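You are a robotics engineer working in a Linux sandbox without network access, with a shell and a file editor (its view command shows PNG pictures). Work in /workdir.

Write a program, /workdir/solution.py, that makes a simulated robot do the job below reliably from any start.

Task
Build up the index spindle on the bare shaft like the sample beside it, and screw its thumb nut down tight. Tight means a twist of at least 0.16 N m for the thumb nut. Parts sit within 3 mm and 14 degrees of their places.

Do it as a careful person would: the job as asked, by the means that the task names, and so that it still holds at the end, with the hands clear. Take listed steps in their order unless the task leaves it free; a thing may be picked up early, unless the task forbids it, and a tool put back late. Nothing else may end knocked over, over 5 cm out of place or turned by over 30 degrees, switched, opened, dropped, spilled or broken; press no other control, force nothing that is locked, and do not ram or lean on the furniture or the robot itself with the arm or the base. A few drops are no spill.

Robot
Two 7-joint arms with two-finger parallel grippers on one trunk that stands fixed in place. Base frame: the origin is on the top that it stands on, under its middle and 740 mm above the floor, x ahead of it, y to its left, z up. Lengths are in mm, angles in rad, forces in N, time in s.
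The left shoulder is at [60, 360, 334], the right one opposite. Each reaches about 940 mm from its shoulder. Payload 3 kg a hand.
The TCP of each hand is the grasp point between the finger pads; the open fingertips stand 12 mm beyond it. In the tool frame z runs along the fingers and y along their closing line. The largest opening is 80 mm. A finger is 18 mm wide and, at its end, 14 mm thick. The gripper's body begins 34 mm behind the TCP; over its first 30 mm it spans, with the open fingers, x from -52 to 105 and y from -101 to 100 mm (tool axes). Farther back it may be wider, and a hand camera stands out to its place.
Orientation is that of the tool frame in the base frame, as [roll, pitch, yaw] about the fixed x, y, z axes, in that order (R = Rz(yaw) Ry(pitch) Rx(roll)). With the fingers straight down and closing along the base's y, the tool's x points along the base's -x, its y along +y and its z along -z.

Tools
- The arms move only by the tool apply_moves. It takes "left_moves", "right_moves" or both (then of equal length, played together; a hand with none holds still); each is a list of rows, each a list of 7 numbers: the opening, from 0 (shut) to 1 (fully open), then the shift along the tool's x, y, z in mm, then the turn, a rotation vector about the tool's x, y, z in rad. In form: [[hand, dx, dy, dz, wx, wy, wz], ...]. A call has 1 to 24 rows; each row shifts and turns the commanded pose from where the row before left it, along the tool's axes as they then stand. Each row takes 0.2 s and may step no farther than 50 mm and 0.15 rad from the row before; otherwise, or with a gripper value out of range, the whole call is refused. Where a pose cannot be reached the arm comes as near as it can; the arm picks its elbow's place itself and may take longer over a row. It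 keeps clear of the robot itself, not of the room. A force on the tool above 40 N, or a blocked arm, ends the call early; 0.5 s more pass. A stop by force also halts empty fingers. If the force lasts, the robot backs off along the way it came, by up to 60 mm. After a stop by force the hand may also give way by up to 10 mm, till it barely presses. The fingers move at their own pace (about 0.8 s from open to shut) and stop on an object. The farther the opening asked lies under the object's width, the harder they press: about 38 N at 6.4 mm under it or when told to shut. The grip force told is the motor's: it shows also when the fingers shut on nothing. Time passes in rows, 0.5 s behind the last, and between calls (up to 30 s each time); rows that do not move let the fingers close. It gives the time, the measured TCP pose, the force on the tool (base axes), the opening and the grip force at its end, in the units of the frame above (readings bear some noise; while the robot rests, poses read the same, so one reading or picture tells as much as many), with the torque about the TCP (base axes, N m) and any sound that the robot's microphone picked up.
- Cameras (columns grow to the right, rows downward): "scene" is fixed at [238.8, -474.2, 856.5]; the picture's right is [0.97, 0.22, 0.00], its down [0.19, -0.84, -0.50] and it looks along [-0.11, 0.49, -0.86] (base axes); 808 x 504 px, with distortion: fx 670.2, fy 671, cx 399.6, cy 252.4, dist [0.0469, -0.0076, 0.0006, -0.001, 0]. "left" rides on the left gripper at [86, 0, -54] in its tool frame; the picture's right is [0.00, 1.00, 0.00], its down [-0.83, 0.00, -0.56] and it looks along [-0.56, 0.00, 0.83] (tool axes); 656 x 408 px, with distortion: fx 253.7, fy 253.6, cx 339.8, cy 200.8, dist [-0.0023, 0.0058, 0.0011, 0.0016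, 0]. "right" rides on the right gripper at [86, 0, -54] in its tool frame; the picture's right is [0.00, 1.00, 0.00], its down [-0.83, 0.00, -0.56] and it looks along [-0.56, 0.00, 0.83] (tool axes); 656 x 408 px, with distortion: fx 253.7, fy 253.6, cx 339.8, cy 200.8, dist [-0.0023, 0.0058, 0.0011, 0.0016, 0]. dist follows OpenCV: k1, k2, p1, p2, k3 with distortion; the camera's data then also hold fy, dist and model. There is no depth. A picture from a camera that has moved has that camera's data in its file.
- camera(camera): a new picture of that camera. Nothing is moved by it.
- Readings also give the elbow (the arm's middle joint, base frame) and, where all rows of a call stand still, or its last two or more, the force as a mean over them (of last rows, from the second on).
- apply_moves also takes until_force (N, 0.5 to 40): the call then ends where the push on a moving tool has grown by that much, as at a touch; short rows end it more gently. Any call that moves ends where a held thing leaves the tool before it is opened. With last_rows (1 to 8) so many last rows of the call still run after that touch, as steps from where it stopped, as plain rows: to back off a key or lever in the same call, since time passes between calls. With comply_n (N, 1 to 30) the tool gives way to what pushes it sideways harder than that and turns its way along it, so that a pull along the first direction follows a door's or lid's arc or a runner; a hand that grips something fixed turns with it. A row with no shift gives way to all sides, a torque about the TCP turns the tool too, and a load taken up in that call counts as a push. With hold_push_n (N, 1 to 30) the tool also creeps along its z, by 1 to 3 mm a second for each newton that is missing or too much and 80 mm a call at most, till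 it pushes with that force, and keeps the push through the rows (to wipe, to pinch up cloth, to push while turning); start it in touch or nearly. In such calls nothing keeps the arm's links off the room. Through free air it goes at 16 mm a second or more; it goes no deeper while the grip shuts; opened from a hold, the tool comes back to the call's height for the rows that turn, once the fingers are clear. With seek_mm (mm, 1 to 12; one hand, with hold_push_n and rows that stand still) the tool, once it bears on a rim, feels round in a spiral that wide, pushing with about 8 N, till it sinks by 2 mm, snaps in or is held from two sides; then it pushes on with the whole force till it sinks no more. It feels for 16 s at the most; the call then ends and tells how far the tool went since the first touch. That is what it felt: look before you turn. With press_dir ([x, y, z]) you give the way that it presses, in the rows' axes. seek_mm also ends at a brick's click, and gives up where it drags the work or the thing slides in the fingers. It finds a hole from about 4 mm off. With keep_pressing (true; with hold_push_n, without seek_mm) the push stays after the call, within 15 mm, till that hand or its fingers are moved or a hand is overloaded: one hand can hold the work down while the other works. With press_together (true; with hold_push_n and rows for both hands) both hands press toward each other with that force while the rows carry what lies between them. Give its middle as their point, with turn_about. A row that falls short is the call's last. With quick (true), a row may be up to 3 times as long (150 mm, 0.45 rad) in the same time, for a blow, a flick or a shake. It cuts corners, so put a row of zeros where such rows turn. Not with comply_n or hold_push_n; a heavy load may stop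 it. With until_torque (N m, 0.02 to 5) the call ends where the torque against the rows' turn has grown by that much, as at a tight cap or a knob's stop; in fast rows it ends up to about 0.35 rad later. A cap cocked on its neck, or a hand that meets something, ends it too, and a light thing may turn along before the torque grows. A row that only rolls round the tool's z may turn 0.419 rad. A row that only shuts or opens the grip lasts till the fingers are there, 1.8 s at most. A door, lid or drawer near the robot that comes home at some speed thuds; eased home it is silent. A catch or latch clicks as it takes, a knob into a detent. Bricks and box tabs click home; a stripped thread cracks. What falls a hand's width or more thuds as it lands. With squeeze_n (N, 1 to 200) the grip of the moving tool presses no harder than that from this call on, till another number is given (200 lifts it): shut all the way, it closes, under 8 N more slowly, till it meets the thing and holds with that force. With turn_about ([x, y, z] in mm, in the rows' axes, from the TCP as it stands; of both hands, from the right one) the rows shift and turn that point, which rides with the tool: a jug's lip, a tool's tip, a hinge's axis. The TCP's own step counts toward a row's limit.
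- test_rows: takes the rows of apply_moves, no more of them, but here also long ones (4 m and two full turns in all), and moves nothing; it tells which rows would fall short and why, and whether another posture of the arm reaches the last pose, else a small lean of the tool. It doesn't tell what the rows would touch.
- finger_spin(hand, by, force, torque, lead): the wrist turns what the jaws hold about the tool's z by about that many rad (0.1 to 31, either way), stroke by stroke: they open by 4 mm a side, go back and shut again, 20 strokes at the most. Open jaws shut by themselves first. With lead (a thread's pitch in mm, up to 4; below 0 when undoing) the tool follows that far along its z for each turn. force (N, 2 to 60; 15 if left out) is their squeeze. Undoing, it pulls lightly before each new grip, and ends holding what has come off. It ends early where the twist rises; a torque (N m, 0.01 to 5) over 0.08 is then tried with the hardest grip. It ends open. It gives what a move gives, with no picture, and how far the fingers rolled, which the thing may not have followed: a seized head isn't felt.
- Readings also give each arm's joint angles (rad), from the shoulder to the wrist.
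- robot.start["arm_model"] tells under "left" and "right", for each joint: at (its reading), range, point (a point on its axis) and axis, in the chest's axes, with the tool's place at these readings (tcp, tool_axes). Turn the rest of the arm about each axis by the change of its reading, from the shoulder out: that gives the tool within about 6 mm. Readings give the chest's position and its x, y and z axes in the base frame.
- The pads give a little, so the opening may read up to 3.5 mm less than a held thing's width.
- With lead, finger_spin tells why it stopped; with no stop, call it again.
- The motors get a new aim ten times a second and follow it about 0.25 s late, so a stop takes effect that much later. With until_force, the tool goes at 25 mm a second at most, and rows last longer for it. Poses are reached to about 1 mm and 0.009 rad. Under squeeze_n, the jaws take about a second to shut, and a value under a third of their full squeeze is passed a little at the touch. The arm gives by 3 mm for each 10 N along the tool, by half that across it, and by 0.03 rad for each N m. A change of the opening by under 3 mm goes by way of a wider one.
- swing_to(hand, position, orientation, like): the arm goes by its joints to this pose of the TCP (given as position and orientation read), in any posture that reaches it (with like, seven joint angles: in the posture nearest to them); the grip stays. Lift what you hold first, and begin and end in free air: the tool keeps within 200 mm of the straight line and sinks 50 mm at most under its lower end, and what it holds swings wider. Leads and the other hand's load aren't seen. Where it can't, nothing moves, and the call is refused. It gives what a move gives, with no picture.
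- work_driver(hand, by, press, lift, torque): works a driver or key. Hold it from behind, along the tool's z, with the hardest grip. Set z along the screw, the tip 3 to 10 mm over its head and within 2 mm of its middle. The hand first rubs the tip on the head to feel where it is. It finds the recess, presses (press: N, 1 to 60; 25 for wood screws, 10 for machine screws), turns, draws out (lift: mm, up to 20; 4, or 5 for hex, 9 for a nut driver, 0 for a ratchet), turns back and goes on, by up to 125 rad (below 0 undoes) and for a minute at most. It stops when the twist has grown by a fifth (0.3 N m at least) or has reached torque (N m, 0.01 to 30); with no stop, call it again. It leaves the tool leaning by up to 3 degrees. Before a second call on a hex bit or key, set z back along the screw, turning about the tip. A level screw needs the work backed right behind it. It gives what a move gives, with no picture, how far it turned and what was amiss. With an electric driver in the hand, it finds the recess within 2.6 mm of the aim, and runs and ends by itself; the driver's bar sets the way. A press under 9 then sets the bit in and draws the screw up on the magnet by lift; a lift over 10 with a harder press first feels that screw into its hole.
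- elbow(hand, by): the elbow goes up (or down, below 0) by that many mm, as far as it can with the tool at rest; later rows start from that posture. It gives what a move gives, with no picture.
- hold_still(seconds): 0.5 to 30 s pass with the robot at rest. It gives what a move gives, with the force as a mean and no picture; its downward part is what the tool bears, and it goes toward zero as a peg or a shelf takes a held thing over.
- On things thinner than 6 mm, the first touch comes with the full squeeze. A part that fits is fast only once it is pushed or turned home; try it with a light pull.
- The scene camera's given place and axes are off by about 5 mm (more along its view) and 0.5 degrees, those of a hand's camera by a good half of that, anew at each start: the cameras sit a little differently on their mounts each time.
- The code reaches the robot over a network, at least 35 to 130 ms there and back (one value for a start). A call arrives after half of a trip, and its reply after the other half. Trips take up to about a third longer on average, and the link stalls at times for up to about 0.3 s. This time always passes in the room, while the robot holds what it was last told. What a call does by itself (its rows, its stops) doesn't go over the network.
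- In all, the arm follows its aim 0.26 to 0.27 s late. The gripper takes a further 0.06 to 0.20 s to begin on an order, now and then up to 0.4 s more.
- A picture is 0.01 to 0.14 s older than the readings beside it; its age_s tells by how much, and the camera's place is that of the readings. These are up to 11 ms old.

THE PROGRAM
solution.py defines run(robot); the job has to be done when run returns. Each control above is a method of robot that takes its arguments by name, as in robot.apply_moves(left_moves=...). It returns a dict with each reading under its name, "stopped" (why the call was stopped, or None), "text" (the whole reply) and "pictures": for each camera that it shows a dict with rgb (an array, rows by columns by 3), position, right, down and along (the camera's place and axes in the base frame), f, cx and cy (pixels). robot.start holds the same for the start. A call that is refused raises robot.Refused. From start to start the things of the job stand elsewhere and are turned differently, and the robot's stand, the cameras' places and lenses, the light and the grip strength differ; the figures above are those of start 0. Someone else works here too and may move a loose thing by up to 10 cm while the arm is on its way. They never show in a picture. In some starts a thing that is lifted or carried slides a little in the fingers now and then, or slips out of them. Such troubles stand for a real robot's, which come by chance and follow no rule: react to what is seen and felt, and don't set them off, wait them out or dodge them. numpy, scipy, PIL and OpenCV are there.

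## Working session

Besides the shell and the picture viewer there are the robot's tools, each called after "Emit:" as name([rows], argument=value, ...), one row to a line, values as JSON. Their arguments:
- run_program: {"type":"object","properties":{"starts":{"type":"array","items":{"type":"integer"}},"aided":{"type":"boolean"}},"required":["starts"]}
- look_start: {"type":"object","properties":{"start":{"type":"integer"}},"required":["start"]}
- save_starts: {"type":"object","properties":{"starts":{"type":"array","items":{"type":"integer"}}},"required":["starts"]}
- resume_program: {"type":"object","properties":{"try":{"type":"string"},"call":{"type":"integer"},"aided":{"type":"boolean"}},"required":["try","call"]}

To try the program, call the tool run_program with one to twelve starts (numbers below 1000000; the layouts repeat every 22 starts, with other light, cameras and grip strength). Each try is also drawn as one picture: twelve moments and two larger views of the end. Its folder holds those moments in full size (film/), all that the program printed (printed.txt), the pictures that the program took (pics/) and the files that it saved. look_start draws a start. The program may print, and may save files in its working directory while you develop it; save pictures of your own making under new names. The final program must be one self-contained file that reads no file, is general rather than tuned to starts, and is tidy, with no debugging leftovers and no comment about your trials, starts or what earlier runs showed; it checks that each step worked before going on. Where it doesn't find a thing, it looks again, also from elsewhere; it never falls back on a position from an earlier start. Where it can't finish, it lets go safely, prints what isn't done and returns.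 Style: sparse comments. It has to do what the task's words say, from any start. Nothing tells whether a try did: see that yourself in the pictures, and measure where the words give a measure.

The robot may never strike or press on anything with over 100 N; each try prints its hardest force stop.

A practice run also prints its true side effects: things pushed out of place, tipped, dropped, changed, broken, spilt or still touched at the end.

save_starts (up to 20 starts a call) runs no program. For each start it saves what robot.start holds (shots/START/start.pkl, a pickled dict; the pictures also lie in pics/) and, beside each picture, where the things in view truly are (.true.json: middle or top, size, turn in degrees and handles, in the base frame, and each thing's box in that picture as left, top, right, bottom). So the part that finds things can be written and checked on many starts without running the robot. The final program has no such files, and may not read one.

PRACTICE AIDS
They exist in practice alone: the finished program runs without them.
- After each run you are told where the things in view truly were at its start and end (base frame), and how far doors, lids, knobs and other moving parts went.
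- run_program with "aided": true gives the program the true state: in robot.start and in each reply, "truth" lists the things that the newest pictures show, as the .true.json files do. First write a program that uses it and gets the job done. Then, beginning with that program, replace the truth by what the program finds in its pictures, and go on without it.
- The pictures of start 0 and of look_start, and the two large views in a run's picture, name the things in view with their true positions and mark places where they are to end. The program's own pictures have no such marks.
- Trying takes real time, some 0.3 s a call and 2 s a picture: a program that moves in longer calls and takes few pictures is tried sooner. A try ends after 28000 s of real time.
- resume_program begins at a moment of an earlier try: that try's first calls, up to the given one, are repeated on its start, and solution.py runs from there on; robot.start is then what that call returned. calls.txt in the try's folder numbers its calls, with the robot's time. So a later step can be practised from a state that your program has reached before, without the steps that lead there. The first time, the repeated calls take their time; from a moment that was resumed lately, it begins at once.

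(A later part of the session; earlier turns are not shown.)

```bash
cd /workdir/dev; cat s_job.py; cat d_log.py
```

```text
# ---------------------------------------------------------------- the job

TWIST, TORQUE_NOISE = 0.185, 0.02
NUDGES = [(0, 0, 0), (0, 0, 0), (0, 0, 0.1), (0, 0, -0.1), (1.2, 0, 0), (-1.2, 0, 0), (0, 1.2, 0), (0, -1.2, 0),
          (0, 0, 0.2), (0, 0, -0.2), (2.5, 0, 0), (-2.5, 0, 0), (0, 2.5, 0), (0, -2.5, 0)]


class Slipped(Exception):
    """The part has left the fingers."""


class Job:
    def __init__(self, robot):
        self.bench = Bench(wall=max(robot.start[f"{hand}_position"][0] for hand in HANDS) + 30)
        self.arms = Arms(robot, self.bench)
        self.eyes = Eyes(self.arms, self.bench)
        self.tight = False

    def build(self):
        self.eyes.survey()
        for part in self.bench.parts:
            self.fit(part)
        self.tighten(self.bench.parts[-1])

    def fit(self, part):
        """Brings a part onto the shaft, whatever happens to it on the way."""
        for _ in range(60):
            if part.pose is None:
                self.eyes.find(part, self.arms.hand)
            if self.bench.is_home(part):
                part.fitted = True
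                return
            plan = self.approach(part)
            held = plan and self.take(part, plan)
            if held:
                try:
                    self.deliver(part, plan, held)
                except Slipped:
                    self.let_go(plan.hand, plan.grasp.opening)
                    part.pose = None
        raise Stuck(f"the {part.name} didn't get onto the shaft")

    def approach(self, part):
        """Brings a hand over the part. Gives the plan that suits what is seen from there, if there is one."""
        arms, bench, eyes = self.arms, self.bench, self.eyes
        plan = bench.plan(part, {hand: arms.joints(hand) for hand in HANDS})
        if plan is None:
            if not part.failed and part.doubted:
                raise Stuck(f"the {part.name} lies where neither hand can take it")
            part.pose, part.failed, part.doubted = None, (), True
            return None
        hand, before = plan.hand, part.pose
        if hand not in eyes.calibrated:
            eyes.calibrate(hand)
        arms.make_way(hand)
        arms.grip(hand, plan.grasp.opening)
        if not (arms.travel(hand, plan.joints) and arms.move(hand, plan.grasp.way_out(part)[1])):
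            return part.rule_out(plan)
        view = eyes.look(hand)
        for other in bench.parts:
            if other is not part and not other.fitted:
                eyes.notice(other, [view])
        if not (eyes.notice_on_shaft(part, view) if bench.on_shaft(part) else eyes.notice(part, [view], True)):
            part.rule_out(plan)
            part.pose = None
            return None
        grasp = plan.grasp.following(part, before)
        if grasp is None:
            return None
        for goal in range(plan.goal, -1, -1):
            ways = list(bench.ways(part, hand, grasp, goal, np.clip(plan.merit - 6, 1, 8), arms.joints(hand)[None]))
            if ways:
                return max(ways, key=lambda way: way.merit)
        return part.rule_out(plan)

    def take(self, part, plan):
        """Grips the part. Gives its pose in the tool's frame, or None with the hand back above it."""
        arms, hand, grasp = self.arms, plan.hand, plan.grasp
        at, hover, up = grasp.way_out(part)
        if not arms.can_follow(hand, [hover, at, hover, up, plan.over, plan.down]):
            return part.rule_out(plan)
        if arms.move(hand, hover) and arms.move(hand, (0.5 * (at[0] + hover[0]), at[1])) and arms.move(hand, at, 3, until_force=8):
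            width = arms.grip(hand, 0) + 1.3
            if abs(width - grasp.width) < 3 or plan.goal == ASIDE and width > 8:
                return self.eyes.in_grip(part, self.eyes.look(hand)) if plan.goal == SHAFT else grasp.held(part)
            arms.grip(hand, grasp.opening)
        arms.move(hand, hover)
        return part.rule_out(plan)

    def carry(self, hand, pose, step=20.0, **options):
        """A move with a part in the hand."""
        width = self.arms.read(hand, "grip_width")
        arrived = self.arms.move(hand, pose, step, **options)
        if "left the tool" in (self.arms.readings["stopped"] or "") or self.arms.read(hand, "grip_width") < min(width - 5, 15):
            raise Slipped
        return arrived

    def deliver(self, part, plan, held):
        """Takes the gripped part to its goal, or else back to where it was."""
        hand, start, in_sight = plan.hand, plan.grasp.way_out(part), True
        way, passed = [*start[1:], plan.over], start[:1]
        while way and self.carry(hand, way[0]):
            passed.append(way.pop(0))
        if not way and plan.goal != SHAFT:
            part.set_downs += 1
            return self.set_down(part, plan, held, plan.down)
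        if not way:
            view = self.eyes.look(hand)
            held = self.eyes.in_hand(part, view, held)
            in_sight = self.eyes.check_spindle(view)
            if in_sight and (self.start_nut if part is self.bench.parts[-1] else self.thread)(part, hand, held):
                self.let_go(hand, plan.grasp.opening)
                return self.eyes.inspect(part, hand)
            self.carry(hand, at_height(self.arms.pose(hand), plan.over[0][2]), 8)
        for pose in passed[:0:-1]:
            self.carry(hand, pose)
        part.rule_out(plan)
        self.set_down(part, plan, held, start[0])
        if not in_sight:
            self.eyes.find_spindle(hand)

    def set_down(self, part, plan, held, down):
        arms, hand = self.arms, plan.hand
        self.carry(hand, at_height(down, down[0][2] + 12), until_force=10)
        self.carry(hand, at_height(down, down[0][2] - 1.5), 1.3, until_force=4)
        part.pose = compose(arms.pose(hand), held)
        arms.grip(hand, plan.grasp.opening)
        arms.move(hand, backed(arms.pose(hand)), 15)
        if not self.eyes.notice(part, [self.eyes.look(hand)], True):
            part.pose = None

    def lower(self, part, hand, held, start, end, nudge=(0, 0, 0)):
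        """Takes the held part down the shaft between two heights; gives the height that its underside gets to."""
        axis = compose(self.arms.pose(hand), held)[1][:, 0]
        flat = self.bench.spindle[2] + nudge[2] if part.shape.keyed else np.arctan2(axis[1], axis[0])
        p, R = self.bench.onto_shaft(part, held, flat)[0]
        p = p + R @ (*nudge[:2], 0) - CARRY * UP
        # The flat leaves the thread less room on its side of the bore.
        aside = ring(0.8 * part.shape.keyed * (start > TIP), 0, flat)
        self.carry(hand, at_height(self.arms.pose(hand), p[2] + start))
        self.carry(hand, (p + aside + start * UP, R))
        self.carry(hand, (p + end * UP, R), 1.2, until_force=8)
        return compose(self.arms.pose(hand), held)[0][2]

    def thread(self, part, hand, held):
        """Slides a sleeve over the shaft's shoulder, trying round where it catches; false if it doesn't go on."""
        height = TIP
        for nudge in NUDGES:
            height = self.lower(part, hand, held, height + 3, SHOULDER_TOP - 9, nudge)
            if height < SHOULDER_TOP - 5:
                pose = self.arms.pose(hand)
                self.carry(hand, at_height(pose, max(pose[0][2] - height + part.seat + 1, PALM_LIMIT)), 2.5, until_force=10)
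                return True
        return False

    def start_nut(self, nut, hand, held):
        """Sets the nut on the start of its thread; false if it doesn't go on."""
        for _ in range(3):
            if self.lower(nut, hand, held, TIP + 3, TIP - 7.5) > TIP - 4:
                self.arms.call("apply_moves", **{f"{hand}_moves": [[0] * 7] * 2}, hold_push_n=8, seek_mm=4,
                               press_dir=(-self.arms.pose(hand)[1][2]).tolist())
            if compose(self.arms.pose(hand), held)[0][2] < TIP - 4:
                return True
        return False

    def let_go(self, hand, opening):
        """Opens the hand and takes it up clear of the shaft."""
        self.arms.grip(hand, opening)
        clear = backed(self.arms.pose(hand), 20)
        self.arms.move(hand, clear, 10)
        self.arms.move(hand, at_height(clear, max(clear[0][2], TIP + 45)))

    def tighten(self, nut):
        """Spins the nut down to its seat and then pulls it tight."""
        if not any(self.work_nut(nut, self.spin) and self.work_nut(nut, self.pull_tight) for _ in range(5)):
            raise Stuck("the thumb nut didn't come tight")
        self.tight = True

    def work_nut(self, nut, action):
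        """Does something with a hand round the nut; true if that went well and the nut then shows on its seat."""
        hand = self.reach_nut(nut)
        done = action(hand, nut)
        self.let_go(hand, NUT_OPENING)
        if not self.eyes.inspect(nut, hand):
            nut.fitted = False
            self.fit(nut)
        return done and nut.pose[0][2] < nut.seat + 2

    def reach_nut(self, nut):
        """Puts an open hand round the nut, upright and with room to roll."""
        arms, bench = self.arms, self.bench
        lift = (nut.pose[0][2] + 15) * UP
        for hand, q in bench.spinning_postures((*bench.spindle[:2], 0) + lift, {hand: arms.joints(hand) for hand in HANDS})[:8]:
            if hand not in self.eyes.calibrated:
                self.eyes.calibrate(hand)
            arms.make_way(hand)
            arms.grip(hand, NUT_OPENING)
            at = (*bench.spindle[:2], 0) + lift, tool_pose(hand, q)[1]
            if arms.travel(hand, q) and arms.can_follow(hand, [at, (at[0], at[1] @ rot(2, -STROKE))]):
                if arms.move(hand, backed(at, 20)) and arms.move(hand, at, 3, until_force=8):
                    return hand
                self.let_go(hand, NUT_OPENING)
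        raise Stuck("no hand got round the thumb nut")

    def spin(self, hand, nut):
        """Spins the nut on with a light grip that gives way sideways, so that the base stays put; true once it bears."""
        arms, lead = self.arms, PITCH * STROKE / (2 * np.pi)
        (p, R), posture = arms.pose(hand), arms.joints(hand)
        for n in range(1, int((nut.pose[0][2] - nut.seat) / lead) + 8):
            if not arms.roll(hand, -STROKE, 0.41):
                break
            arms.grip(hand, 0, squeeze=12)
            if not arms.roll(hand, STROKE, 0.31, until_torque=0.08, comply_n=1.5):
                return True
            arms.grip(hand, NUT_OPENING)
            # Follows the nut down, and takes back the elbow, which wanders toward the post as the hand rolls.
            arms.swing(arms.space(hand), follow(hand, posture, p - n * lead * UP, R))
        return False

    def pull_tight(self, hand, nut):
        """Turns the nut in small steps, pressing down on it; true once the twist is reached beyond the readings' noise."""
        arms, twists = self.arms, []
        arms.roll(hand, -STROKE / 2, 0.41)
        arms.grip(hand, 0, comply_n=1.5)
        while len(twists) < 24:
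            arms.roll(hand, 0.036, 0.02, sink=0 if twists else 2.5)
            twists.append(arms.read(hand, "torque")[2])
            if any(np.mean(twists[-n:]) - 3.5 * TORQUE_NOISE / np.sqrt(n) > TWIST for n in range(1, len(twists) + 1)):
                return True
        return False

    def withdraw(self):
        """Sets down what may still be held and leaves the hand open, well above the work."""
        arms, hand = self.arms, self.arms.hand
        if arms.opening[hand] == 0 and arms.read(hand, "grip_width") > 5:
            arms.move(hand, at_height(arms.pose(hand), 15), 5, until_force=5)
        self.let_go(hand, max(arms.opening[hand], arms.read(hand, "grip_width") + 16 * (arms.opening[hand] == 0)))
        arms.move(hand, at_height(arms.pose(hand), max(arms.pose(hand)[0][2], 220)))


def run(robot):
    job = Job(robot)
    try:
        job.build()
    except (Stuck, robot.Refused) as trouble:
        print(f"Stopped: {trouble}.")
    with suppress(robot.Refused):
        job.withdraw()
    undone = [f"the {part.name} isn't on the shaft" for part in job.bench.parts if not part.fitted]
    undone += ["the thumb nut isn't tight"] * (not job.tight)
    print(f"Not done: {', '.join(undone)}." if undone else "The spindle is built and its thumb nut is tight.")


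# ================= dev logging (not in the final program)
import pickle, time, traceback, sys
np.set_printoptions(suppress=True, precision=1, linewidth=200)
DEV = dict(T={}, n=0, job=None, tag='', seen=set(), trace=[])
def log(*a): print('%.0f' % DEV['job'].arms.readings['time_s'], *a)
def note(*a): DEV['trace'].append(' '.join(map(str, ('%.1f' % DEV['job'].arms.readings['time_s'],) + a))); open('trace.txt', 'a').write(DEV['trace'][-1] + '\n')
def truth(part):
    t = DEV['T'].get(part.name.split()[-1])
    if not t: return None
    c = np.array(t['centre'], float); a = np.radians(t['yaw'] - 90)
    if t['tilt'] < 8:
        if part.name == 'flag': c[:2] += 8 * np.array([np.cos(a), np.sin(a)])
        c[2] -= round(part.shape.height) / 2
    return c, a, t['tilt']
def versus(part, pose):
    t = truth(part)
    if pose is None: return 'None' + ('' if t is None else ' true %s t%d' % (t[0], t[2]))
    s = '%s t%.0f y%.0f' % (pose[0], np.degrees(np.arccos(np.clip(pose[1][2, 2], -1, 1))), np.degrees(np.arctan2(pose[1][1, 0], pose[1][0, 0])))
    return s if t is None else s + ' err %s y%.0f T%d' % (pose[0] - t[0], part.shape.keyed * np.degrees(wrap(np.arctan2(pose[1][1, 0], pose[1][0, 0]) - t[1])), t[2])
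def patch(cls, name):
    def deco(f):
        old = getattr(cls, name); setattr(cls, name, lambda self, *a, **k: f(lambda: old(self, *a, **k), self, *a, **k))
    return deco
class Spy:
    def __init__(self, robot): self.r, self.start, self.Refused = robot, robot.start, robot.Refused
    def __getattr__(self, name):
        def f(**k):
            try: o = getattr(self.r, name)(**k)
            except self.r.Refused as e: note('REFUSED', name, str(e)[:300]); raise
            for t in o.get('truth', []): DEV['T'][t['name'].split()[-1]] = t
            if name == 'camera': DEV['pic'] = o['pictures'][k['camera']]; DEV['seen'] = {t['name'].split()[-1] for t in o.get('truth', [])}
            if name == 'test_rows' and 'fall short' in o['text']: note('TEST', o['text'][-400:])
            if o.get('stopped') or o.get('sound'): note(name, 'stopped:', o.get('stopped'), 'sound:', o.get('sound'))
            return o
        return f
@patch(Eyes, 'look')
def _(go, self, hand):
    v = go(); p = dict(DEV['pic']); p['rgb'] = cv2.imencode('.png', p['rgb'])[1]; b = self.bench
    f = sys._getframe(); names = []
    while f: names.append(f.f_code.co_name); f = f.f_back
    tag = next(n for n in names[1:] if n in ('calibrate', 'survey', 'find', 'approach', 'take', 'set_down', 'inspect', 'deliver', 'tighten', 'experiment'))
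    pickle.dump(dict(pic=p, cam=hand, T=dict(DEV['T']), seen=DEV['seen'], mount=(v.mount.position, v.mount.axes, v.mount.error), spindle=b.spindle, sample=b.sample, wall=b.wall, part=DEV['tag'],
                     parts={q.name: (q.pose, q.fitted) for q in b.parts}, st={k: x for k, x in self.arms.readings.items() if k not in ('pictures', 'arm_model')}), open('p%03d_%s_%s.pkl' % (DEV['n'], DEV['tag'], tag), 'wb'))
    note('look', DEV['n'], tag, hand, v.tool[0]); DEV['n'] += 1
    return v
@patch(Eyes, 'survey')
def _(go, self):
    go(); b = self.bench; log('survey', b.spindle[:2], '%.1f' % np.degrees(b.spindle[2]), b.sample[:2], b.wall, ''.join(p.name[0] for p in b.parts), 'missing', [p.name for p in b.parts if p.pose is None])
    for p in b.parts: note(' ', p.name, versus(p, p.pose))
@patch(Eyes, 'read_sample')
def _(go, self, views):
    r = go()
    if not r: log(' SAMPLE UNCLEAR', self.bench.sample, len(views))
    return r
@patch(Eyes, 'calibrate')
def _(go, self, hand, *a):
    r = go(); note('cal', hand, len(r), self.bench.spindle[:2].round(2).tolist(), self.mounts[hand].error * [1, 1, 1, 1e3, 1e3, 1e3]); return r
@patch(Eyes, 'recognise')
def _(go, self, part, view, spot, tipped):
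    r = go()
    if tipped: note('   rec', part.name, '%.2f' % r[0], versus(part, r[1]))
    return r
@patch(Eyes, 'notice')
def _(go, self, part, views, tipped=False):
    old = part.pose; r = go()
    if tipped: note('  notice', part.name, r, versus(part, part.pose))
    if r and old and np.linalg.norm(old[0] - part.pose[0]) > 10 and (tipped or DEV['tag']) and sys._getframe(2).f_code.co_name != 'set_down': log(' moved', part.name, old[0], versus(part, part.pose))
    return r
@patch(Eyes, 'notice_on_shaft')
def _(go, self, part, view):
    r = go(); note('  on shaft', part.name, r, versus(part, part.pose), '%.2f' % part.shape.clearness([view], part.pose) if r else '')
    if r and not self.bench.is_home(part): log(' HIGH', versus(part, part.pose))
    return r
@patch(Eyes, 'check_spindle')
def _(go, self, view):
    r = go(); b = self.bench.spindle; note('  spindle', r, len(screw_pixels(view, b, 3)), b[:2].round(2).tolist(), '%.1f' % np.degrees(b[2]), DEV['T'].get('base', {}).get('centre'), DEV['T'].get('base', {}).get('yaw')); return r
@patch(Eyes, 'find')
def _(go, self, part, hand):
    n = DEV['n']
    try: go()
    finally: log(' FIND', part.name, DEV['n'] - n, 'views', versus(part, part.pose))
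@patch(Eyes, 'in_hand')
def _(go, self, part, view, held):
    r = go(); note('  in hand', versus(part, compose(view.tool, r)))
    if r[0] is not held[0]: log(' slid', r[0] - held[0], versus(part, compose(view.tool, r)))
    return r
@patch(Bench, 'plan')
def _(go, self, part, joints):
    t = time.process_time(); p = go()
    note('plan', part.name, versus(part, part.pose), p and '%s m%.0f p%.2f %s' % (p.hand, p.merit, np.arcsin(p.grasp.axes[2, 0]), ('aside', 'stage', 'direct')[p.goal]), '%.0fs' % (time.process_time() - t))
    if p is None: log(' NO PLAN', versus(part, part.pose))
    return p
@patch(Part, 'rule_out')
def _(go, self, plan):
    f = sys._getframe(2); log(' RULED OUT', self.name, f.f_code.co_name, f.f_lineno, DEV['job'].arms.readings['stopped']); return go()
@patch(Arms, 'travel')
def _(go, self, hand, goal):
    r = go()
    if not r: log(' TRAVEL FAILED', hand, self.joints(hand).round(2).tolist(), goal.round(2).tolist())
    return r
@patch(Job, 'fit')
def _(go, self, part):
    DEV['tag'] = part.name.split()[-1]; go(); note('FITTED', part.name, versus(part, part.pose))
@patch(Job, 'take')
def _(go, self, part, plan):
    r = go(); a = self.arms; note(' take', r and versus(part, compose(a.pose(plan.hand), r)), 'w', a.read(plan.hand, 'grip_width')); return r
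@patch(Job, 'carry')
def _(go, self, hand, pose, step=20., **k):
    try: r = go()
    except Slipped: log(' SLIPPED at', self.arms.pose(hand)[0], self.arms.read(hand, 'grip_width')); raise
    if k or not r: note('   carry', r, k, self.arms.pose(hand)[0], 'short', self.arms.pose(hand)[0] - pose[0], 'F', self.arms.read(hand, 'ft_force'), self.arms.read(hand, 'torque').round(2).tolist())
    DEV['tries'] = DEV.get('tries', 0) + (step == 1.2)
    return r
@patch(Job, 'thread')
def _(go, self, part, hand, held):
    DEV['tries'] = 0; r = go()
    if DEV['tries'] > 1 or not r: log(' thread', part.name, r, 'tries', DEV['tries'])
    return r
@patch(Job, 'start_nut')
def _(go, self, part, hand, held):
    DEV['tries'] = 0; DEV['seeks'] = 0; r = go()
    if DEV['seeks'] or not r: log(' start nut', r, 'tries', DEV['tries'], 'seeks', DEV['seeks'])
    return r
@patch(Job, 'pull_tight')
def _(go, self, hand, nut):
    DEV['tw'] = []; r = go(); log(' twists', r, DEV['tw'][2:], 'grip', self.arms.read(hand, 'finger_force')); return r
@patch(Job, 'set_down')
def _(go, self, part, plan, held, down):
    was = part.upright; go(); (note if was and part.pose and part.upright else log)(' set down', part.name, versus(part, part.pose))
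@patch(Arms, 'call')
def _(go, self, control, **k):
    o = go()
    DEV['seeks'] = DEV.get('seeks', 0) + ('seek_mm' in k); DEV.setdefault('tw', []).append(round(float(self.read(self.hand, 'torque')[2]), 2))
    if control == 'finger_spin': note(' spin', self.pose(k['hand'])[0], o.get('fingers rolled'), o.get('strokes'), self.joints(k['hand']).round(2).tolist(), self.read(k['hand'], 'torque').round(3).tolist(), o['text'].split('chest axes')[-1][70:400].replace('\n', ' | '))
    return o
@patch(Arms, 'roll')
def _(go, self, hand, angle, step, sink=0., **k):
    r = go()
    if angle > 1 or not r: note('  roll', r, self.pose(hand)[0], 'yaw %.2f' % yaw_of(self.pose(hand)[1]), self.joints(hand).round(2).tolist(), self.read(hand, 'ft_force'), self.read(hand, 'torque').round(2).tolist(), self.read(hand, 'grip_width'), self.read(hand, 'finger_force'))
    DEV['strokes'] = DEV.get('strokes', 0) + (angle > 1); return r
@patch(Job, 'spin')
def _(go, self, hand, nut):
    DEV['strokes'] = 0; r = go(); log(' spin', hand, r, DEV['strokes'], 'strokes', self.arms.read(hand, 'torque')[2].round(2)); return r
@patch(Eyes, 'find_spindle')
def _(go, self, hand):
    log(' FIND SPINDLE'); go(); log(' spindle at', self.bench.spindle)
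@patch(Job, 'tighten')
def _(go, self, nut):
    go(); log('TIGHT', versus(nut, nut.pose))
@patch(Job, '__init__')
def _(go, self, robot):
    go(); DEV['job'] = self
plain_run = run
def run(robot):
    try: plain_run(Spy(robot))
    except Exception: traceback.print_exc(file=sys.stdout)
```

```bash
cd /workdir/dev; cat t_os.py; cat t_os2.py; OMP_NUM_THREADS=1 timeout 200 python t_os2.py 2>&1 | tail -60
```

```text
from vn import *
import re
k=int(sys.argv[1]); fs=sorted(glob.glob('../runs/03[0356]*/p*inspect.pkl')+glob.glob('../runs/03[0356]*/p*find.pkl')+glob.glob('../runs/03[56]*/p*calibrate.pkl')); rng=np.random.default_rng(0); rng.shuffle(fs); out=[]; t0=time.time()
SEAT={'pulley':36,'disc':56,'spacer':70,'flag':84,'nut':98}
for f in fs[k::2]:
    if time.time()-t0>500: break
    if 'start86' in f and int(f.split('/p')[-1][:3])>20: continue
    v,d=nview(f); b=nbench(d)
    if b.spindle is None or b.sample is None: continue
    c=v.pixels(np.array([*b.spindle[:2],60.]))
    if not (0<c[0]<656 and 0<c[1]<408): continue
    on={n:(n in d['T'] and np.hypot(*(np.array(d['T'][n]['centre'][:2])-b.spindle[:2]))<12 and d['T'][n]['centre'][2]>40) for n in SEAT}
    n=sum(on.values()); names=list(SEAT)
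    for i in ([n-1] if n and 'inspect' in f else [])+([n] if n<5 else []):
        part=b.parts[i]; (x,y,flat),turns=b.spindle,np.arange(0,2*np.pi,0.2) if part.shape.keyed else [0.0]
        z,turn=np.array(list(product(np.arange(part.seat-3,TIP+1),turns))).T; at,R=(x,y,0)+np.outer(z,UP),rot(2,flat+turn); r=[]
        for spread in (np.diag([0,0,2,0,0,0.1])[[2,5]],np.diag([1,1,1,0.1,0.1,0.1])):
            pose=part.shape.best([v],at,R,spread,1,4); r+=[part.shape.clearness([v],pose),colour_share(part,v,pose),pose[0][2]-part.seat,np.linalg.norm(pose[0][:2]-(x,y)),part.shape.evidence([v],pose[0][None],pose[1][None])[1,0]]
        out.append((f,names[i],i<n,d['T'].get(names[i],{}).get('centre',[0,0,0])[2],r))
pickle.dump(out,open('/tmp/os%d.pkl'%k,'wb')); print(len(out),len(fs))
import pickle, numpy as np
np.set_printoptions(suppress=True, precision=2, linewidth=200)
o=pickle.load(open('/tmp/os0.pkl','rb'))+pickle.load(open('/tmp/os1.pkl','rb'))
for name in ('pulley','disc','spacer','flag','nut'):
    P=np.array([r for f,n,on,z,r in o if n==name and on]); N=[(f,r) for f,n,on,z,r in o if n==name and not on]; A=np.array([r for f,r in N])
    print(name,len(P),'pos clear',np.percentile(P[:,0],[0,5,50]),'colour',np.percentile(P[:,1],[0,50]),'dz',np.percentile(P[:,2],[0,50,100]),'found',np.percentile(P[:,4],[0,50]))
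    for k in (0,5):
        ok=(A[:,k+1]>.25)&(A[:,k+2]>-4)&(A[:,k+3]<5); top=np.argsort(-A[:,k]*ok)[:4]
        print('   neg',len(A),[(N[t][0][8:28],A[t,k:k+5]) for t in top if ok[t]])
pulley 45 pos clear [0.63 0.67 0.81] colour [0.72 0.87] dz [-1.6  -0.66  0.61] found [149.78 191.62]
   neg 183 [('036_start80/p014_pul', array([ 1.04,  0.58, -2.54,  0.  , 77.38])), ('030_start48/p012_pul', array([  0.54,   0.64,  -2.49,   0.  , 133.52])), ('035_start67/p019_pul', array([  0.49,   0.69,  -2.54,   0.  , 122.58])), ('035_start67/p016_pul', array([  0.49,   0.72,  -3.  ,   0.  , 121.09]))]
   neg 183 [('036_start80/p014_pul', array([  1.09,   0.76,  -3.41,   2.21, 107.22])), ('036_start77/p011_pul', array([  0.55,   0.81,  -2.63,   3.59, 134.94])), ('036_start82/p017_pul', array([  0.54,   0.56,  -2.1 ,   0.8 , 138.93])), ('030_start48/p012_pul', array([  0.54,   0.62,  -2.23,   0.51, 132.51]))]
disc 43 pos clear [0.76 0.8  0.92] colour [0.81 0.9 ] dz [-1.49 -0.28  1.03] found [337.61 414.77]
   neg 85 [('036_start84/p020_pul', array([  0.24,   0.52,  -2.32,   0.  , 107.21])), ('030_start65/p013_pul', array([ 0.21,  0.63, -2.46,  0.  , 96.58])), ('033_start49/p020_pul', array([ 0.21,  0.6 , -1.43,  0.  , 92.84])), ('033_start63/p015_pul', array([ 0.2 ,  0.53, -1.45,  0.  , 91.73]))]
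   neg 85 [('036_start67/p014_dis', array([  0.31,   0.64,  -0.  ,   4.5 , 136.61])), ('035_start76/p015_dis', array([  0.26,   0.52,   7.88,   2.31, 118.08])), ('035_start76/p017_dis', array([  0.25,   0.44,  48.23,   1.65, 101.85])), ('033_start57/p019_dis', array([ 0.25,  0.55, 16.1 ,  4.05, 98.42]))]
spacer 42 pos clear [0.2  0.34 0.45] colour [0.38 0.48] dz [-1.44 -0.45  0.36] found [33.44 73.4 ]
   neg 51 []
   neg 51 []
flag 41 pos clear [0.53 0.59 0.67] colour [0.57 0.69] dz [-5.07 -1.08  0.19] found [143.99 179.52]
   neg 47 []
   neg 47 []
nut 111 pos clear [0.32 0.68 0.82] colour [0.72 0.8 ] dz [-4.35 -0.4   7.47] found [ 54.26 139.02]
   neg 90 []
   neg 90 []
```

```bash
cd /workdir/dev; cat vn.py; cat ed.py; cat t_mc4.py; ls ../runs | tail -40; df -h /workdir | tail -1
```

```text
# helpers for the new pickles (runs >= 019)
import sys, time
from vlib import *
for f_ in ('s_kin', 's_see', 's_plan', 's_arm', 's_eye'): exec(open(f_ + '.py').read())
def nview(f, mount=None):
    d = load(f); h = d['cam']; st = d['st']
    tool = np.array(st[h + '_position'], float), Rotation.from_euler('xyz', st[h + '_orientation']).as_matrix()
    return View(d['pic'], mount or Mount(*d['mount']), tool, st[h + '_grip_width']), d
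def overlay(v, shape, pose, size=300, half=None, text=''):
    at, R = pose; px, _, vis = (x[0] for x in shape.outline(v, at[None], R[None])); vis = vis > 0; c = (px.max(0) + px.min(0)) / 2; h = half or .7 * np.ptp(px, axis=0).max(); k = size / 2 / h
    im = crop(np.clip(v.rgb * (.6 + .4 * v.free[..., None]) * 1.3, 0, 255).astype(np.uint8), c, h, k)[:size, :size].copy()
    for p in px[vis]: cv2.circle(im, tuple(np.round((p - c + h) * k * 16).astype(int).tolist()), 14, (255, 0, 255), -1, cv2.LINE_AA, 4)
    cv2.putText(im, text, (3, 14), 0, .45, (255, 255, 0), 1)
    return im
PARTS = {p.name.split()[-1]: p for p in stack(spindle_parts())}
def nbench(d):
    b = Bench(d['wall']); b.spindle, b.sample = d['spindle'], d['sample']
    for p in b.parts: p.pose, p.fitted = d['parts'][p.name]
    return b
def sub(f, *pairs):
    s = open(f).read()
    for a, b in pairs:
        assert s.count(a) == 1, (f, a, s.count(a))
        s = s.replace(a, b)
    open(f, 'w').write(s)
def between(f, a, b, new):
    s = open(f).read(); i = s.index(a); j = s.index(b, i) if b else len(s); open(f, 'w').write(s[:i] + new + s[j:])
from t_mc import *
rng = np.random.default_rng(int(sys.argv[1])); t0 = time.time(); n = 0; out = []
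while time.time() - t0 < float(sys.argv[2]):
    s = int(rng.integers(18)); b = layout(s) or layout(s + 22); k = rng.integers(5); p = b.parts[k]; home = p.pose[0][:2]
    for q in b.parts[:k]: q.pose = q.seated(b.spindle)
    kind = rng.choice(['up', 'side', 'flip'] if not p.reversible else ['up', 'side']); where = 'plate'
    for _ in range(3000):
        xy = b.spindle[:2] + rng.uniform(-90, 90, 2) if where != 'other' else rng.uniform([-30, -330], [446, 330])
        p.pose = (np.array([*xy, 0]), rot(2, rng.uniform(0, 6.28))) if kind == 'up' else tipped_pose(p, kind, xy, rng)
        if where == 'plate':
            if to_post(p.centre * [1, 1, 0], *b.spindle[:2], 0, 20, BASE_HALF) > -4: continue
            p.pose = p.pose[0] + 21.2 * UP, p.pose[1]
        c = p.cloud(); gap = min([to_post(c, *t).min() for t in b.things(p) + REAL] + [446 - c[:, 0].max()])
        if 0 < gap < 4: break
    else: continue
    if where == 'plate': p.pose = p.pose[0] - 1.2 * UP, p.pose[1]
    t = time.time(); plan = b.plan(p, {h: PARK.copy() for h in HANDS}); n += 1; c = p.centre
    if plan is None: out.append((s, k, p.pose)); pickle.dump(out, open('/tmp/mcd%s.pkl' % sys.argv[1], 'wb'))
    print(s, where, kind, 'rel', (c[:2] - b.spindle[:2]).round(), show(p, plan, t), plan and (plan.goal, type(plan.grasp).__name__[0]), flush=True)
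031_start2
032_start2
033_start44
033_start45
033_start46
033_start47
033_start49
033_start53
033_start55
033_start56
033_start57
033_start60
033_start63
034_start44
034_start53
034_start64
035_start50
035_start66
035_start67
035_start68
035_start69
035_start70
035_start71
035_start72
035_start73
035_start74
035_start75
035_start76
036_start67
036_start69
036_start77
036_start78
036_start79
036_start80
036_start81
036_start82
036_start83
036_start84
036_start85
036_start86
/dev/vda        252G  4.3G   77G   6% /
```

```bash
cd /workdir/runs; grep -H " moved" 03[0-6]*/printed.txt 02[0-9]*/printed.txt | sed 's/printed.txt//' | cut -c1-150 | head -70; echo; ls 036_start81 | head -60; cat 036_start81/printed.txt | cut -c1-220
```

```text
030_start50/:128  moved disc [260.5   1.6   0. ] [206.5 -52.    0. ] t0 y-108 err [ 0.5 -0.   0. ] y-0 T0
030_start50/:616  moved thumb nut [206.3   6.9   0. ] [206.8   6.4  14. ] t180 y153 err [0.8 0.4 7. ] y0 T180
030_start51/:248  moved spacer [227.7 143.1  -0. ] [152.7 205.2  -0. ] t0 y-127 err [-0.3  0.2 -0. ] y0 T0
030_start58/:313  moved spacer [ 53.4 205.    0. ] [ 97.3 278.5   0. ] t0 y1 err [0.3 0.5 0. ] y0 T0
030_start59/:199  moved disc [ 202.2 -257.4    0. ] [ 162.  -221.8    0. ] t0 y166 err [0.  0.2 0. ] y91 T0
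030_start61/:205  moved disc [250.2 -33.8  -0. ] [312.5 -14.   -0. ] t0 y-17 err [ 0.5  0.  -0. ] y-0 T0
030_start65/:213  moved spacer [ 56.5 227.7   0. ] [ -6.4 215.1   0. ] t0 y9 err [-0.4  0.1  0. ] y0 T0
033_start47/:175  moved disc [ 178.2 -212.2    0. ] [ 248.7 -221.2    0. ] t0 y-6 err [-0.3 -0.2  0. ] y-0 T0
033_start53/:356  moved thumb nut [301.2 -20.7   0. ] [252.  -97.1   0. ] t0 y-84 err [-0.  -0.1  0. ] y0 T0
033_start56/:166  moved disc [  84.8 -164.3    0. ] [  11.9 -209.8    0. ] t0 y-5 err [-0.1  0.2  0. ] y1 T0
033_start57/:198  moved disc [ 244.3 -148.5   -0. ] [314.5 -81.7   0. ] t0 y-12 err [0.5 0.3 0. ] y-0 T0
033_start57/:481  moved thumb nut [220.2  99.8  -0. ] [220.   99.7  14. ] t180 y-117 err [-0.   0.7  7. ] y-0 T180
033_start63/:292  moved spacer [257.4  17.6   0. ] [278.9 -64.2   0. ] t0 y103 err [-0.1  0.8  0. ] y-0 T0
035_start50/:70  moved pulley [127.3 -78.1   0. ] [ 127.9 -130.9    0. ] t0 y-80 err [-0.1  0.1  0. ] y-0 T0
035_start69/:189  moved pulley [208.7 -13.2  19.1] [130.  119.4   4.6] t14 y-121 err [-83.  125.4 -14.4] y-4 T90
035_start69/:461  moved pulley [309.5 -86.4  18.7] [ 306.8 -102.5   19.1] t88 y171 err [-2.2 -9.5  0.1] y90 T90
035_start69/:982  moved thumb nut [264.  127.2   0. ] [263.6 126.9  14. ] t180 y123 err [ 0.6 -0.1  7. ] y-0 T180
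035_start69/:1268  moved thumb nut [ 336.1 -176.2    0. ] [ 336.  -177.7   16.4] t169 y-83 err [-0.  -1.7  9.4] y0 T180
035_start69/:1421  moved thumb nut [235.6  73.    0. ] [235.4  73.4  14. ] t180 y-116 err [-0.6  0.4  7. ] y0 T180
035_start69/:1668  moved thumb nut [290.4 -21.5   0. ] [290.5 -21.3  14. ] t180 y-18 err [ 0.5 -0.3  7. ] y-0 T180
035_start71/:207  moved spacer [162.1 254.5   0. ] [149.1 334.2   0. ] t0 y25 err [0.1 0.2 0. ] y0 T0
035_start73/:222  moved spacer [227.6 143.2   0. ] [294.6  88.5  -0. ] t0 y-117 err [-0.4 -0.5 -0. ] y0 T0
036_start78/:174  moved disc [  84.5 -164.8    0. ] [  20.2 -101.1    0. ] t0 y11 err [-0.8 -1.1  0. ] y0 T0
036_start80/:431  moved spacer [ 54.7 203.2  11. ] [ 47.6 191.8  11.1] t87 y-29 err [-3.4 -5.2  0.1] y0 T90
036_start82/:127  moved pulley [ 180.1 -204.4   -0. ] [  80.5 -204.1   -0. ] t0 y74 err [-0.5 -0.1 -0. ] y-6 T0
036_start82/:569  moved thumb nut [107.3 -67.6  -0. ] [107.9 -67.4  14. ] t180 y-88 err [-0.1  0.6  7. ] y-0 T180
036_start83/:251  moved disc [251.5 -35.3   0. ] [328.6  -5.7   0. ] t0 y-20 err [-0.4 -0.7  0. ] y0 T0
036_start84/:159  moved pulley [ 269.3 -254.6    0. ] [ 265.3 -325.7    0. ] t0 y-169 err [-0.7  0.3  0. ] y1 T0
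036_start85/:86  moved pulley [ 21.6 125.8   0. ] [84.3 61.8  0. ] t0 y-9 err [-0.7 -0.2  0. ] y1 T0
036_start86/:198  moved pulley [ 132.3 -224.8   18.9] [-29.9 -59.9   3.5] t10 y-74 err [-169.9  163.1  -15.5] y98 T90
024_start21/:59  moved pulley [292.1  64.8   0. ] [331.3  18.4   0. ] t0 y50 err [-0.7 -0.6  0. ] y1 T0
025_start14/:97  moved pulley [ 35.8 140.5   0. ] [ 22.9 138.5   6.5] t20 y143 err [-13.1  -1.5   6.5] y171 T0
025_start14/:113  moved pulley [ 22.9 138.5   6.5] [ 35.5 140.4   0. ] t0 y-28 err [-0.5  0.4  0. ] y0 T0
025_start20/:263  moved disc [179. -86.   0.] [147.2 -28.    0. ] t0 y-104 err [0.2 0.  0. ] y0 T0
027_start11/:157  moved pulley [ 338.3 -189.2   63.1] [ 308. -174.    0.] t0 y-3 err [  0.  -0. -10.] y-179 T180
027_start11/:214  moved thumb nut [ 252.7 -220.3    0. ] [ 252.8 -210.2    0. ] t0 y19 err [-0.2 10.8  0. ] y-0 T0
027_start11/:245  moved disc [ 337.  -124.1   97.1] [ 399.5 -123.8   -0. ] t0 y88 err [ 0.5  0.2 -0. ] y-0 T0
027_start11/:555  moved flag [307.5  -1.4  13.8] [283.1 -55.1  13.8] t180 y176 err [-8.9  0.9  6.8] y180 T180
027_start12/:248  moved pulley [312.  -84.3  19.1] [ 120.1 -303.8    6. ] t18 y178 err [-200.9 -217.8  -13. ] y12 T90
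027_start12/:345  moved pulley [330.4 -88.9  19.2] [ 123.6 -309.2    5.8] t18 y27 err [-197.4 -223.2  -13.2] y-139 T90
027_start12/:365  moved pulley [329.8 -88.4  19.1] [311.2 -83.3  19.2] t88 y-103 err [-9.8  2.7  0.2] y91 T90
027_start12/:397  moved pulley [329.4 -79.3  27.1] [331.3 -76.5   0. ] t0 y63 err [ 0.3 -0.5  0. ] y1 T0
027_start12/:478  moved disc [320.  -22.9  60.9] [341.7 -54.9  13.8] t180 y6 err [0.7 0.1 6.8] y180 T180
027_start12/:688  moved spacer [319.6 -25.3  50.4] [320.  -72.7  -0. ] t0 y33 err [ 0.   0.3 -0. ] y0 T0
027_start12/:768  moved flag [319.6 -22.3  59.4] [276.  -18.8  13.8] t180 y-50 err [ 5.  -5.8  6.8] y-180 T180
027_start12/:957  moved flag [318.7 -76.5  13.8] [250.6 -81.7  13.8] t180 y-55 err [ 4.6 -5.7  6.8] y-180 T180
027_start13/:148  moved pulley [300.1  -1.4  53.8] [302.  -41.7   0. ] t0 y32 err [  0.    0.3 -10. ] y-178 T180
027_start13/:235  moved disc [298.9  -3.   63.6] [283.2  -3.5  13.8] t180 y32 err [0.2 0.5 6.8] y180 T180
027_start13/:334  moved disc [ 301.3 -128.3   51. ] [ 308.3 -104.1    0. ] t0 y-12 err [-0.7 -0.1  0. ] y-0 T0
027_start13/:440  moved spacer [300.   -4.2  49.8] [300.4 -54.4   0. ] t0 y-157 err [-0.6  0.6  0. ] y-0 T0
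027_start13/:552  moved flag [ 319.8 -136.2   49.9] [320.5 -84.5  13.8] t180 y132 err [-5.5  5.5  6.8] y-180 T180
027_start9/:108  moved pulley [ 190.7 -105.3   50.7] [ 215.1 -146.5   -0. ] t0 y75 err [  0.1   0.5 -10. ] y-180 T180
027_start9/:267  moved disc [ 298.4 -163.6   62.8] [ 300.2 -165.1    0. ] t0 y-147 err [ 0.2 -0.1  0. ] y-1 T0
027_start9/:396  moved spacer [ 195.8 -106.5   49.9] [ 213.8 -155.1    0. ] t0 y-160 err [-0.2 -0.1  0. ] y-0 T0
028_start11/:497  moved flag [152.2 208.   -0. ] [145.7 221.4  -0. ] t0 y159 err [-7.2 14.1 -0. ] y-125 T0
028_start11/:544  moved flag [145.7 221.4  -0. ] [151.7 209.   -0. ] t0 y-56 err [-1.3  1.8 -0. ] y20 T0
028_start16/:695  moved spacer [335.4  51.3  11. ] [324.9  42.8  11. ] t90 y128 err [-5.1 -4.2 -0. ] y-0 T90
029_start11/:525  moved flag [294.9 -49.2   3.5] [295.7 -46.4  13.8] t180 y79 err [1.7 7.6 6.8] y180 T180
029_start12/:942  moved thumb nut [386.2 -99.1   0. ] [386.1 -99.9  14. ] t180 y-22 err [0.1 0.1 7. ] y-0 T180
029_start12/:992  moved thumb nut [370.4 -90.9  -0. ] [370.  -90.7  14. ] t180 y-139 err [-0.   0.3  7. ] y0 T180

calls.txt
film
film.png
p000__survey.pkl
p001__survey.pkl
p002__survey.pkl
p003__survey.pkl
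p004__survey.pkl
p005__calibrate.pkl
p006__calibrate.pkl
p007__calibrate.pkl
p008__calibrate.pkl
p009__survey.pkl
p010_pulley_approach.pkl
p011_pulley_take.pkl
p012_pulley_deliver.pkl
p013_pulley_inspect.pkl
p014_disc_calibrate.pkl
p015_disc_calibrate.pkl
p016_disc_calibrate.pkl
p017_disc_calibrate.pkl
p018_disc_approach.pkl
p019_disc_find.pkl
p020_disc_find.pkl
pics
printed.txt
solution.py
trace.txt
45 survey [154.8 100. ] 180.0 [254.8 359.7] 446.0 pdsft missing []
180  RULED OUT disc approach 1464 None
188  FIND disc 1 views [ 130.  -285.6   -0. ] t0 y73 err [-0.   0.4 -0. ] y-1 T0
188  NO PLAN [ 130.  -285.6   -0. ] t0 y73 err [-0.   0.4 -0. ] y-1 T0
199  FIND disc 1 views [ 129.7 -285.2   -0. ] t0 y74 err [-0.3  0.8 -0. ] y-0 T0
199  NO PLAN [ 129.7 -285.2   -0. ] t0 y74 err [-0.3  0.8 -0. ] y-0 T0
Stopped: the disc lies where neither hand can take it.
Not done: the disc isn't on the shaft, the spacer isn't on the shaft, the flag isn't on the shaft, the thumb nut isn't on the shaft, the thumb nut isn't tight.
```

```bash
cd /workdir/dev; cat t_mc.py; for f in t_probe7.py t_probe8.py t_probe9.py; do echo "== $f"; cat $f; done; ls e1*.py; head -50 e15.py
```

```text
from t_plan import *
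from t_tip import tipped_pose, rest
REAL = FEET[:1] + [post for x, y, _ in SHOULDER.values() for post in ((x, y, 72, 140), (x - 62, y, 0, 16, (93, 95)))]
def free(b, p): 
    c = p.cloud(); return min(to_post(c, *t).min() for t in b.things(p) + REAL) > 2 and c[:, 0].max() < 446 and c[:, 0].min() > -50
def easy(b, p):
    G = [Grasp.upright(p, tool_axes(y, t)) for y in np.arange(24) * np.pi / 12 for t in (0, .25, -.25, .5, -.45)]
    return (b.hand_room(p, G) > 2.9).sum()
if __name__ == '__main__':
  rng = np.random.default_rng(int(sys.argv[1])); L = {s: s for s in range(22) if s != 18}; n = hard = 0; t0 = time.time(); out = []
  while time.time() - t0 < float(sys.argv[2]):
    s = int(rng.choice(list(L))); b = layout(s) or layout(s + 22); k = rng.integers(5); p = b.parts[k]
    for q in b.parts[:k]: q.pose = q.seated(b.spindle)
    at, R = p.pose
    while True:
        p.pose = at + ring(rng.uniform(50, 100), 0, rng.uniform(0, 6.283)), R
        if free(b, p): break
    n += 1; e = easy(b, p)
    if e > 25: continue
    t = time.time(); plan = b.plan(p, {h: PARK.copy() for h in HANDS}); hard += 1
    if plan is None or plan.merit < 4:
        c = p.pose[0]; out.append((s, k, p.pose)); pickle.dump(out, open('/tmp/mc%s.pkl' % sys.argv[1], 'wb'))
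        print(n, hard, s, 'by', b.spindle[1], show(p, plan, t), 'easy', e, 'r_arm %.0f r_post %.0f' % (np.hypot(c[0] - 60, abs(c[1]) - 360), np.hypot(*c[:2])), flush=True)
  print('total', n, hard)
== t_probe7.py
for f in ('s_kin', 's_see', 's_plan'): exec(open(f + '.py').read())
import pickle, collections
np.set_printoptions(suppress=True, precision=0, linewidth=220)
D = pickle.load(open('../runs/032_start2/probe.pkl', 'rb')); print(collections.Counter((d['why'], d['opening']) for d in D))
D = [d for d in D if 'body' in d['why']]
for d in D:
    B = hand_balls(d['opening']); c = d['p'] + B[:, :3] @ d['R'].T; room = to_post(c, 60, 360, 101, 146) - B[:, 3]
    d['body'], d['fing'], d['r'] = room[:len(HAND_BODY)].min(), room[len(HAND_BODY):].min(), np.hypot(*(d['p'][:2] - (60, 360)))
for op in (80, 0):
    E = sorted([d for d in D if d['opening'] == op], key=lambda d: d['fing'])
    for k in ('fing', 'body', 'r', 'short'): print(op, k, np.array([d[k] for d in E[:45]]))
    print('max body', np.sort([d['body'] for d in E])[-30:])
== t_probe8.py
exec(open('t_probe7.py').read().split('for op in')[0])
im = np.full((700, 1300, 3), 255, np.uint8)
def P(r, z, k): return int(k * 650 + (r - 50) * 5), int(650 - z * 5)
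for k in (0, 1):
    for r in range(50, 171, 10): cv2.line(im, P(r, 0, k), P(r, 130, k), (220, 220, 220)); cv2.putText(im, str(r), P(r - 2, -5, k), 0, .4, (0, 0, 0))
    for z in range(0, 131, 10): cv2.line(im, P(50, z, k), P(170, z, k), (220, 220, 220)); cv2.putText(im, str(z), P(171, z, k), 0, .4, (0, 0, 0))
for d in D:
    o = d['opening'] / 2; pts = np.array([(x, s * (o + y), 12) for x in (-9, 9) for y in (0, 14) for s in (-1, 1)]); c = d['p'] + pts @ d['R'].T
    r = np.hypot(c[:, 0] - 60, c[:, 1] - 360); j = r.argmin()
    cv2.circle(im, P(r[j], c[j, 2], int(o > 0)), 3, (0, 0, 255) if d['body'] > 20 else (255, 160, 0), -1)
cv2.imwrite('/tmp/a.png', im)
for d in sorted(D, key=lambda d: d['fing'])[:14]: print(d['opening'], d['p'], (d['R'].T @ -d['d'] * 100), d['R'][2] * 100, d['short'], d['rad'], round(d['fing']), round(d['body']))
== t_probe9.py
exec(open('t_probe7.py').read().split('for d in D:\n    B')[0])
np.set_printoptions(suppress=True, precision=1, linewidth=220)
def ring_d(c, r=105, lo=31, hi=151):
    side = np.hypot(c[..., 0] - 60, c[..., 1] - 360) - r; ax = np.maximum(c[..., 2] - hi, lo - c[..., 2])
    return np.hypot(np.maximum(side, 0), np.maximum(ax, 0)) + np.minimum(np.maximum(side, ax), 0)
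rows = []
for d in D:
    B = hand_balls(d['opening']); c = d['p'] + B[:, :3] @ d['R'].T; room = ring_d(c) - B[:, 3]; k = room.argmin()
    rows.append((tuple(B[k].round()) if k < len(HAND_BODY) else 'finger', room[k], d['R'].T @ -d['d']))
G = collections.defaultdict(list)
for k, r, u in rows: G[k if k == 'finger' else (float(k[0]), float(abs(k[1])), float(k[2]), float(k[3]))].append(r)
for k, v in sorted(G.items(), key=lambda kv: -len(kv[1])): print(k, len(v), np.percentile(v, [0, 10, 50, 90, 100]))
cam = [(r, u) for k, r, u in rows if k != 'finger' and k[0] == 92]
for r, u in sorted(cam, key=lambda x: np.arctan2(x[1][2], x[1][0]))[::3]: print('%.1f' % r, u * 100)
e1.py
e10.py
e11.py
e12.py
e13.py
e14.py
e15.py


def build(self):
    self.eyes.survey(); nut = self.bench.parts[-1]; self.fit(nut); self.tighten(nut)
Job.build = build
def spin(self, hand, nut):
    arms, lead = self.arms, PITCH * STROKE / (2 * np.pi)
    for n in range(int((nut.pose[0][2] - nut.seat) / lead) + 7):
        if not arms.roll(hand, -STROKE, 0.41):
            break
        arms.grip(hand, 0, squeeze=12); f0 = arms.read(hand, 'ft_force'); p0 = arms.pose(hand)
        r = arms.roll(hand, STROKE, 0.31, lead, until_torque=0.08, comply_n=1.5); p, R = arms.pose(hand)
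        if n % 2 == 0 or not r: log(n, f0, p0[0], '->', arms.read(hand, 'ft_force'), p, 'yaw %.2f' % wrap(yaw_of(R) - yaw_of(p0[1])), 'tilt', R[:2, 2] * 57.3, r)
        if not r: return True
        arms.grip(hand, NUT_OPENING)
    return False
Job.spin = spin
```

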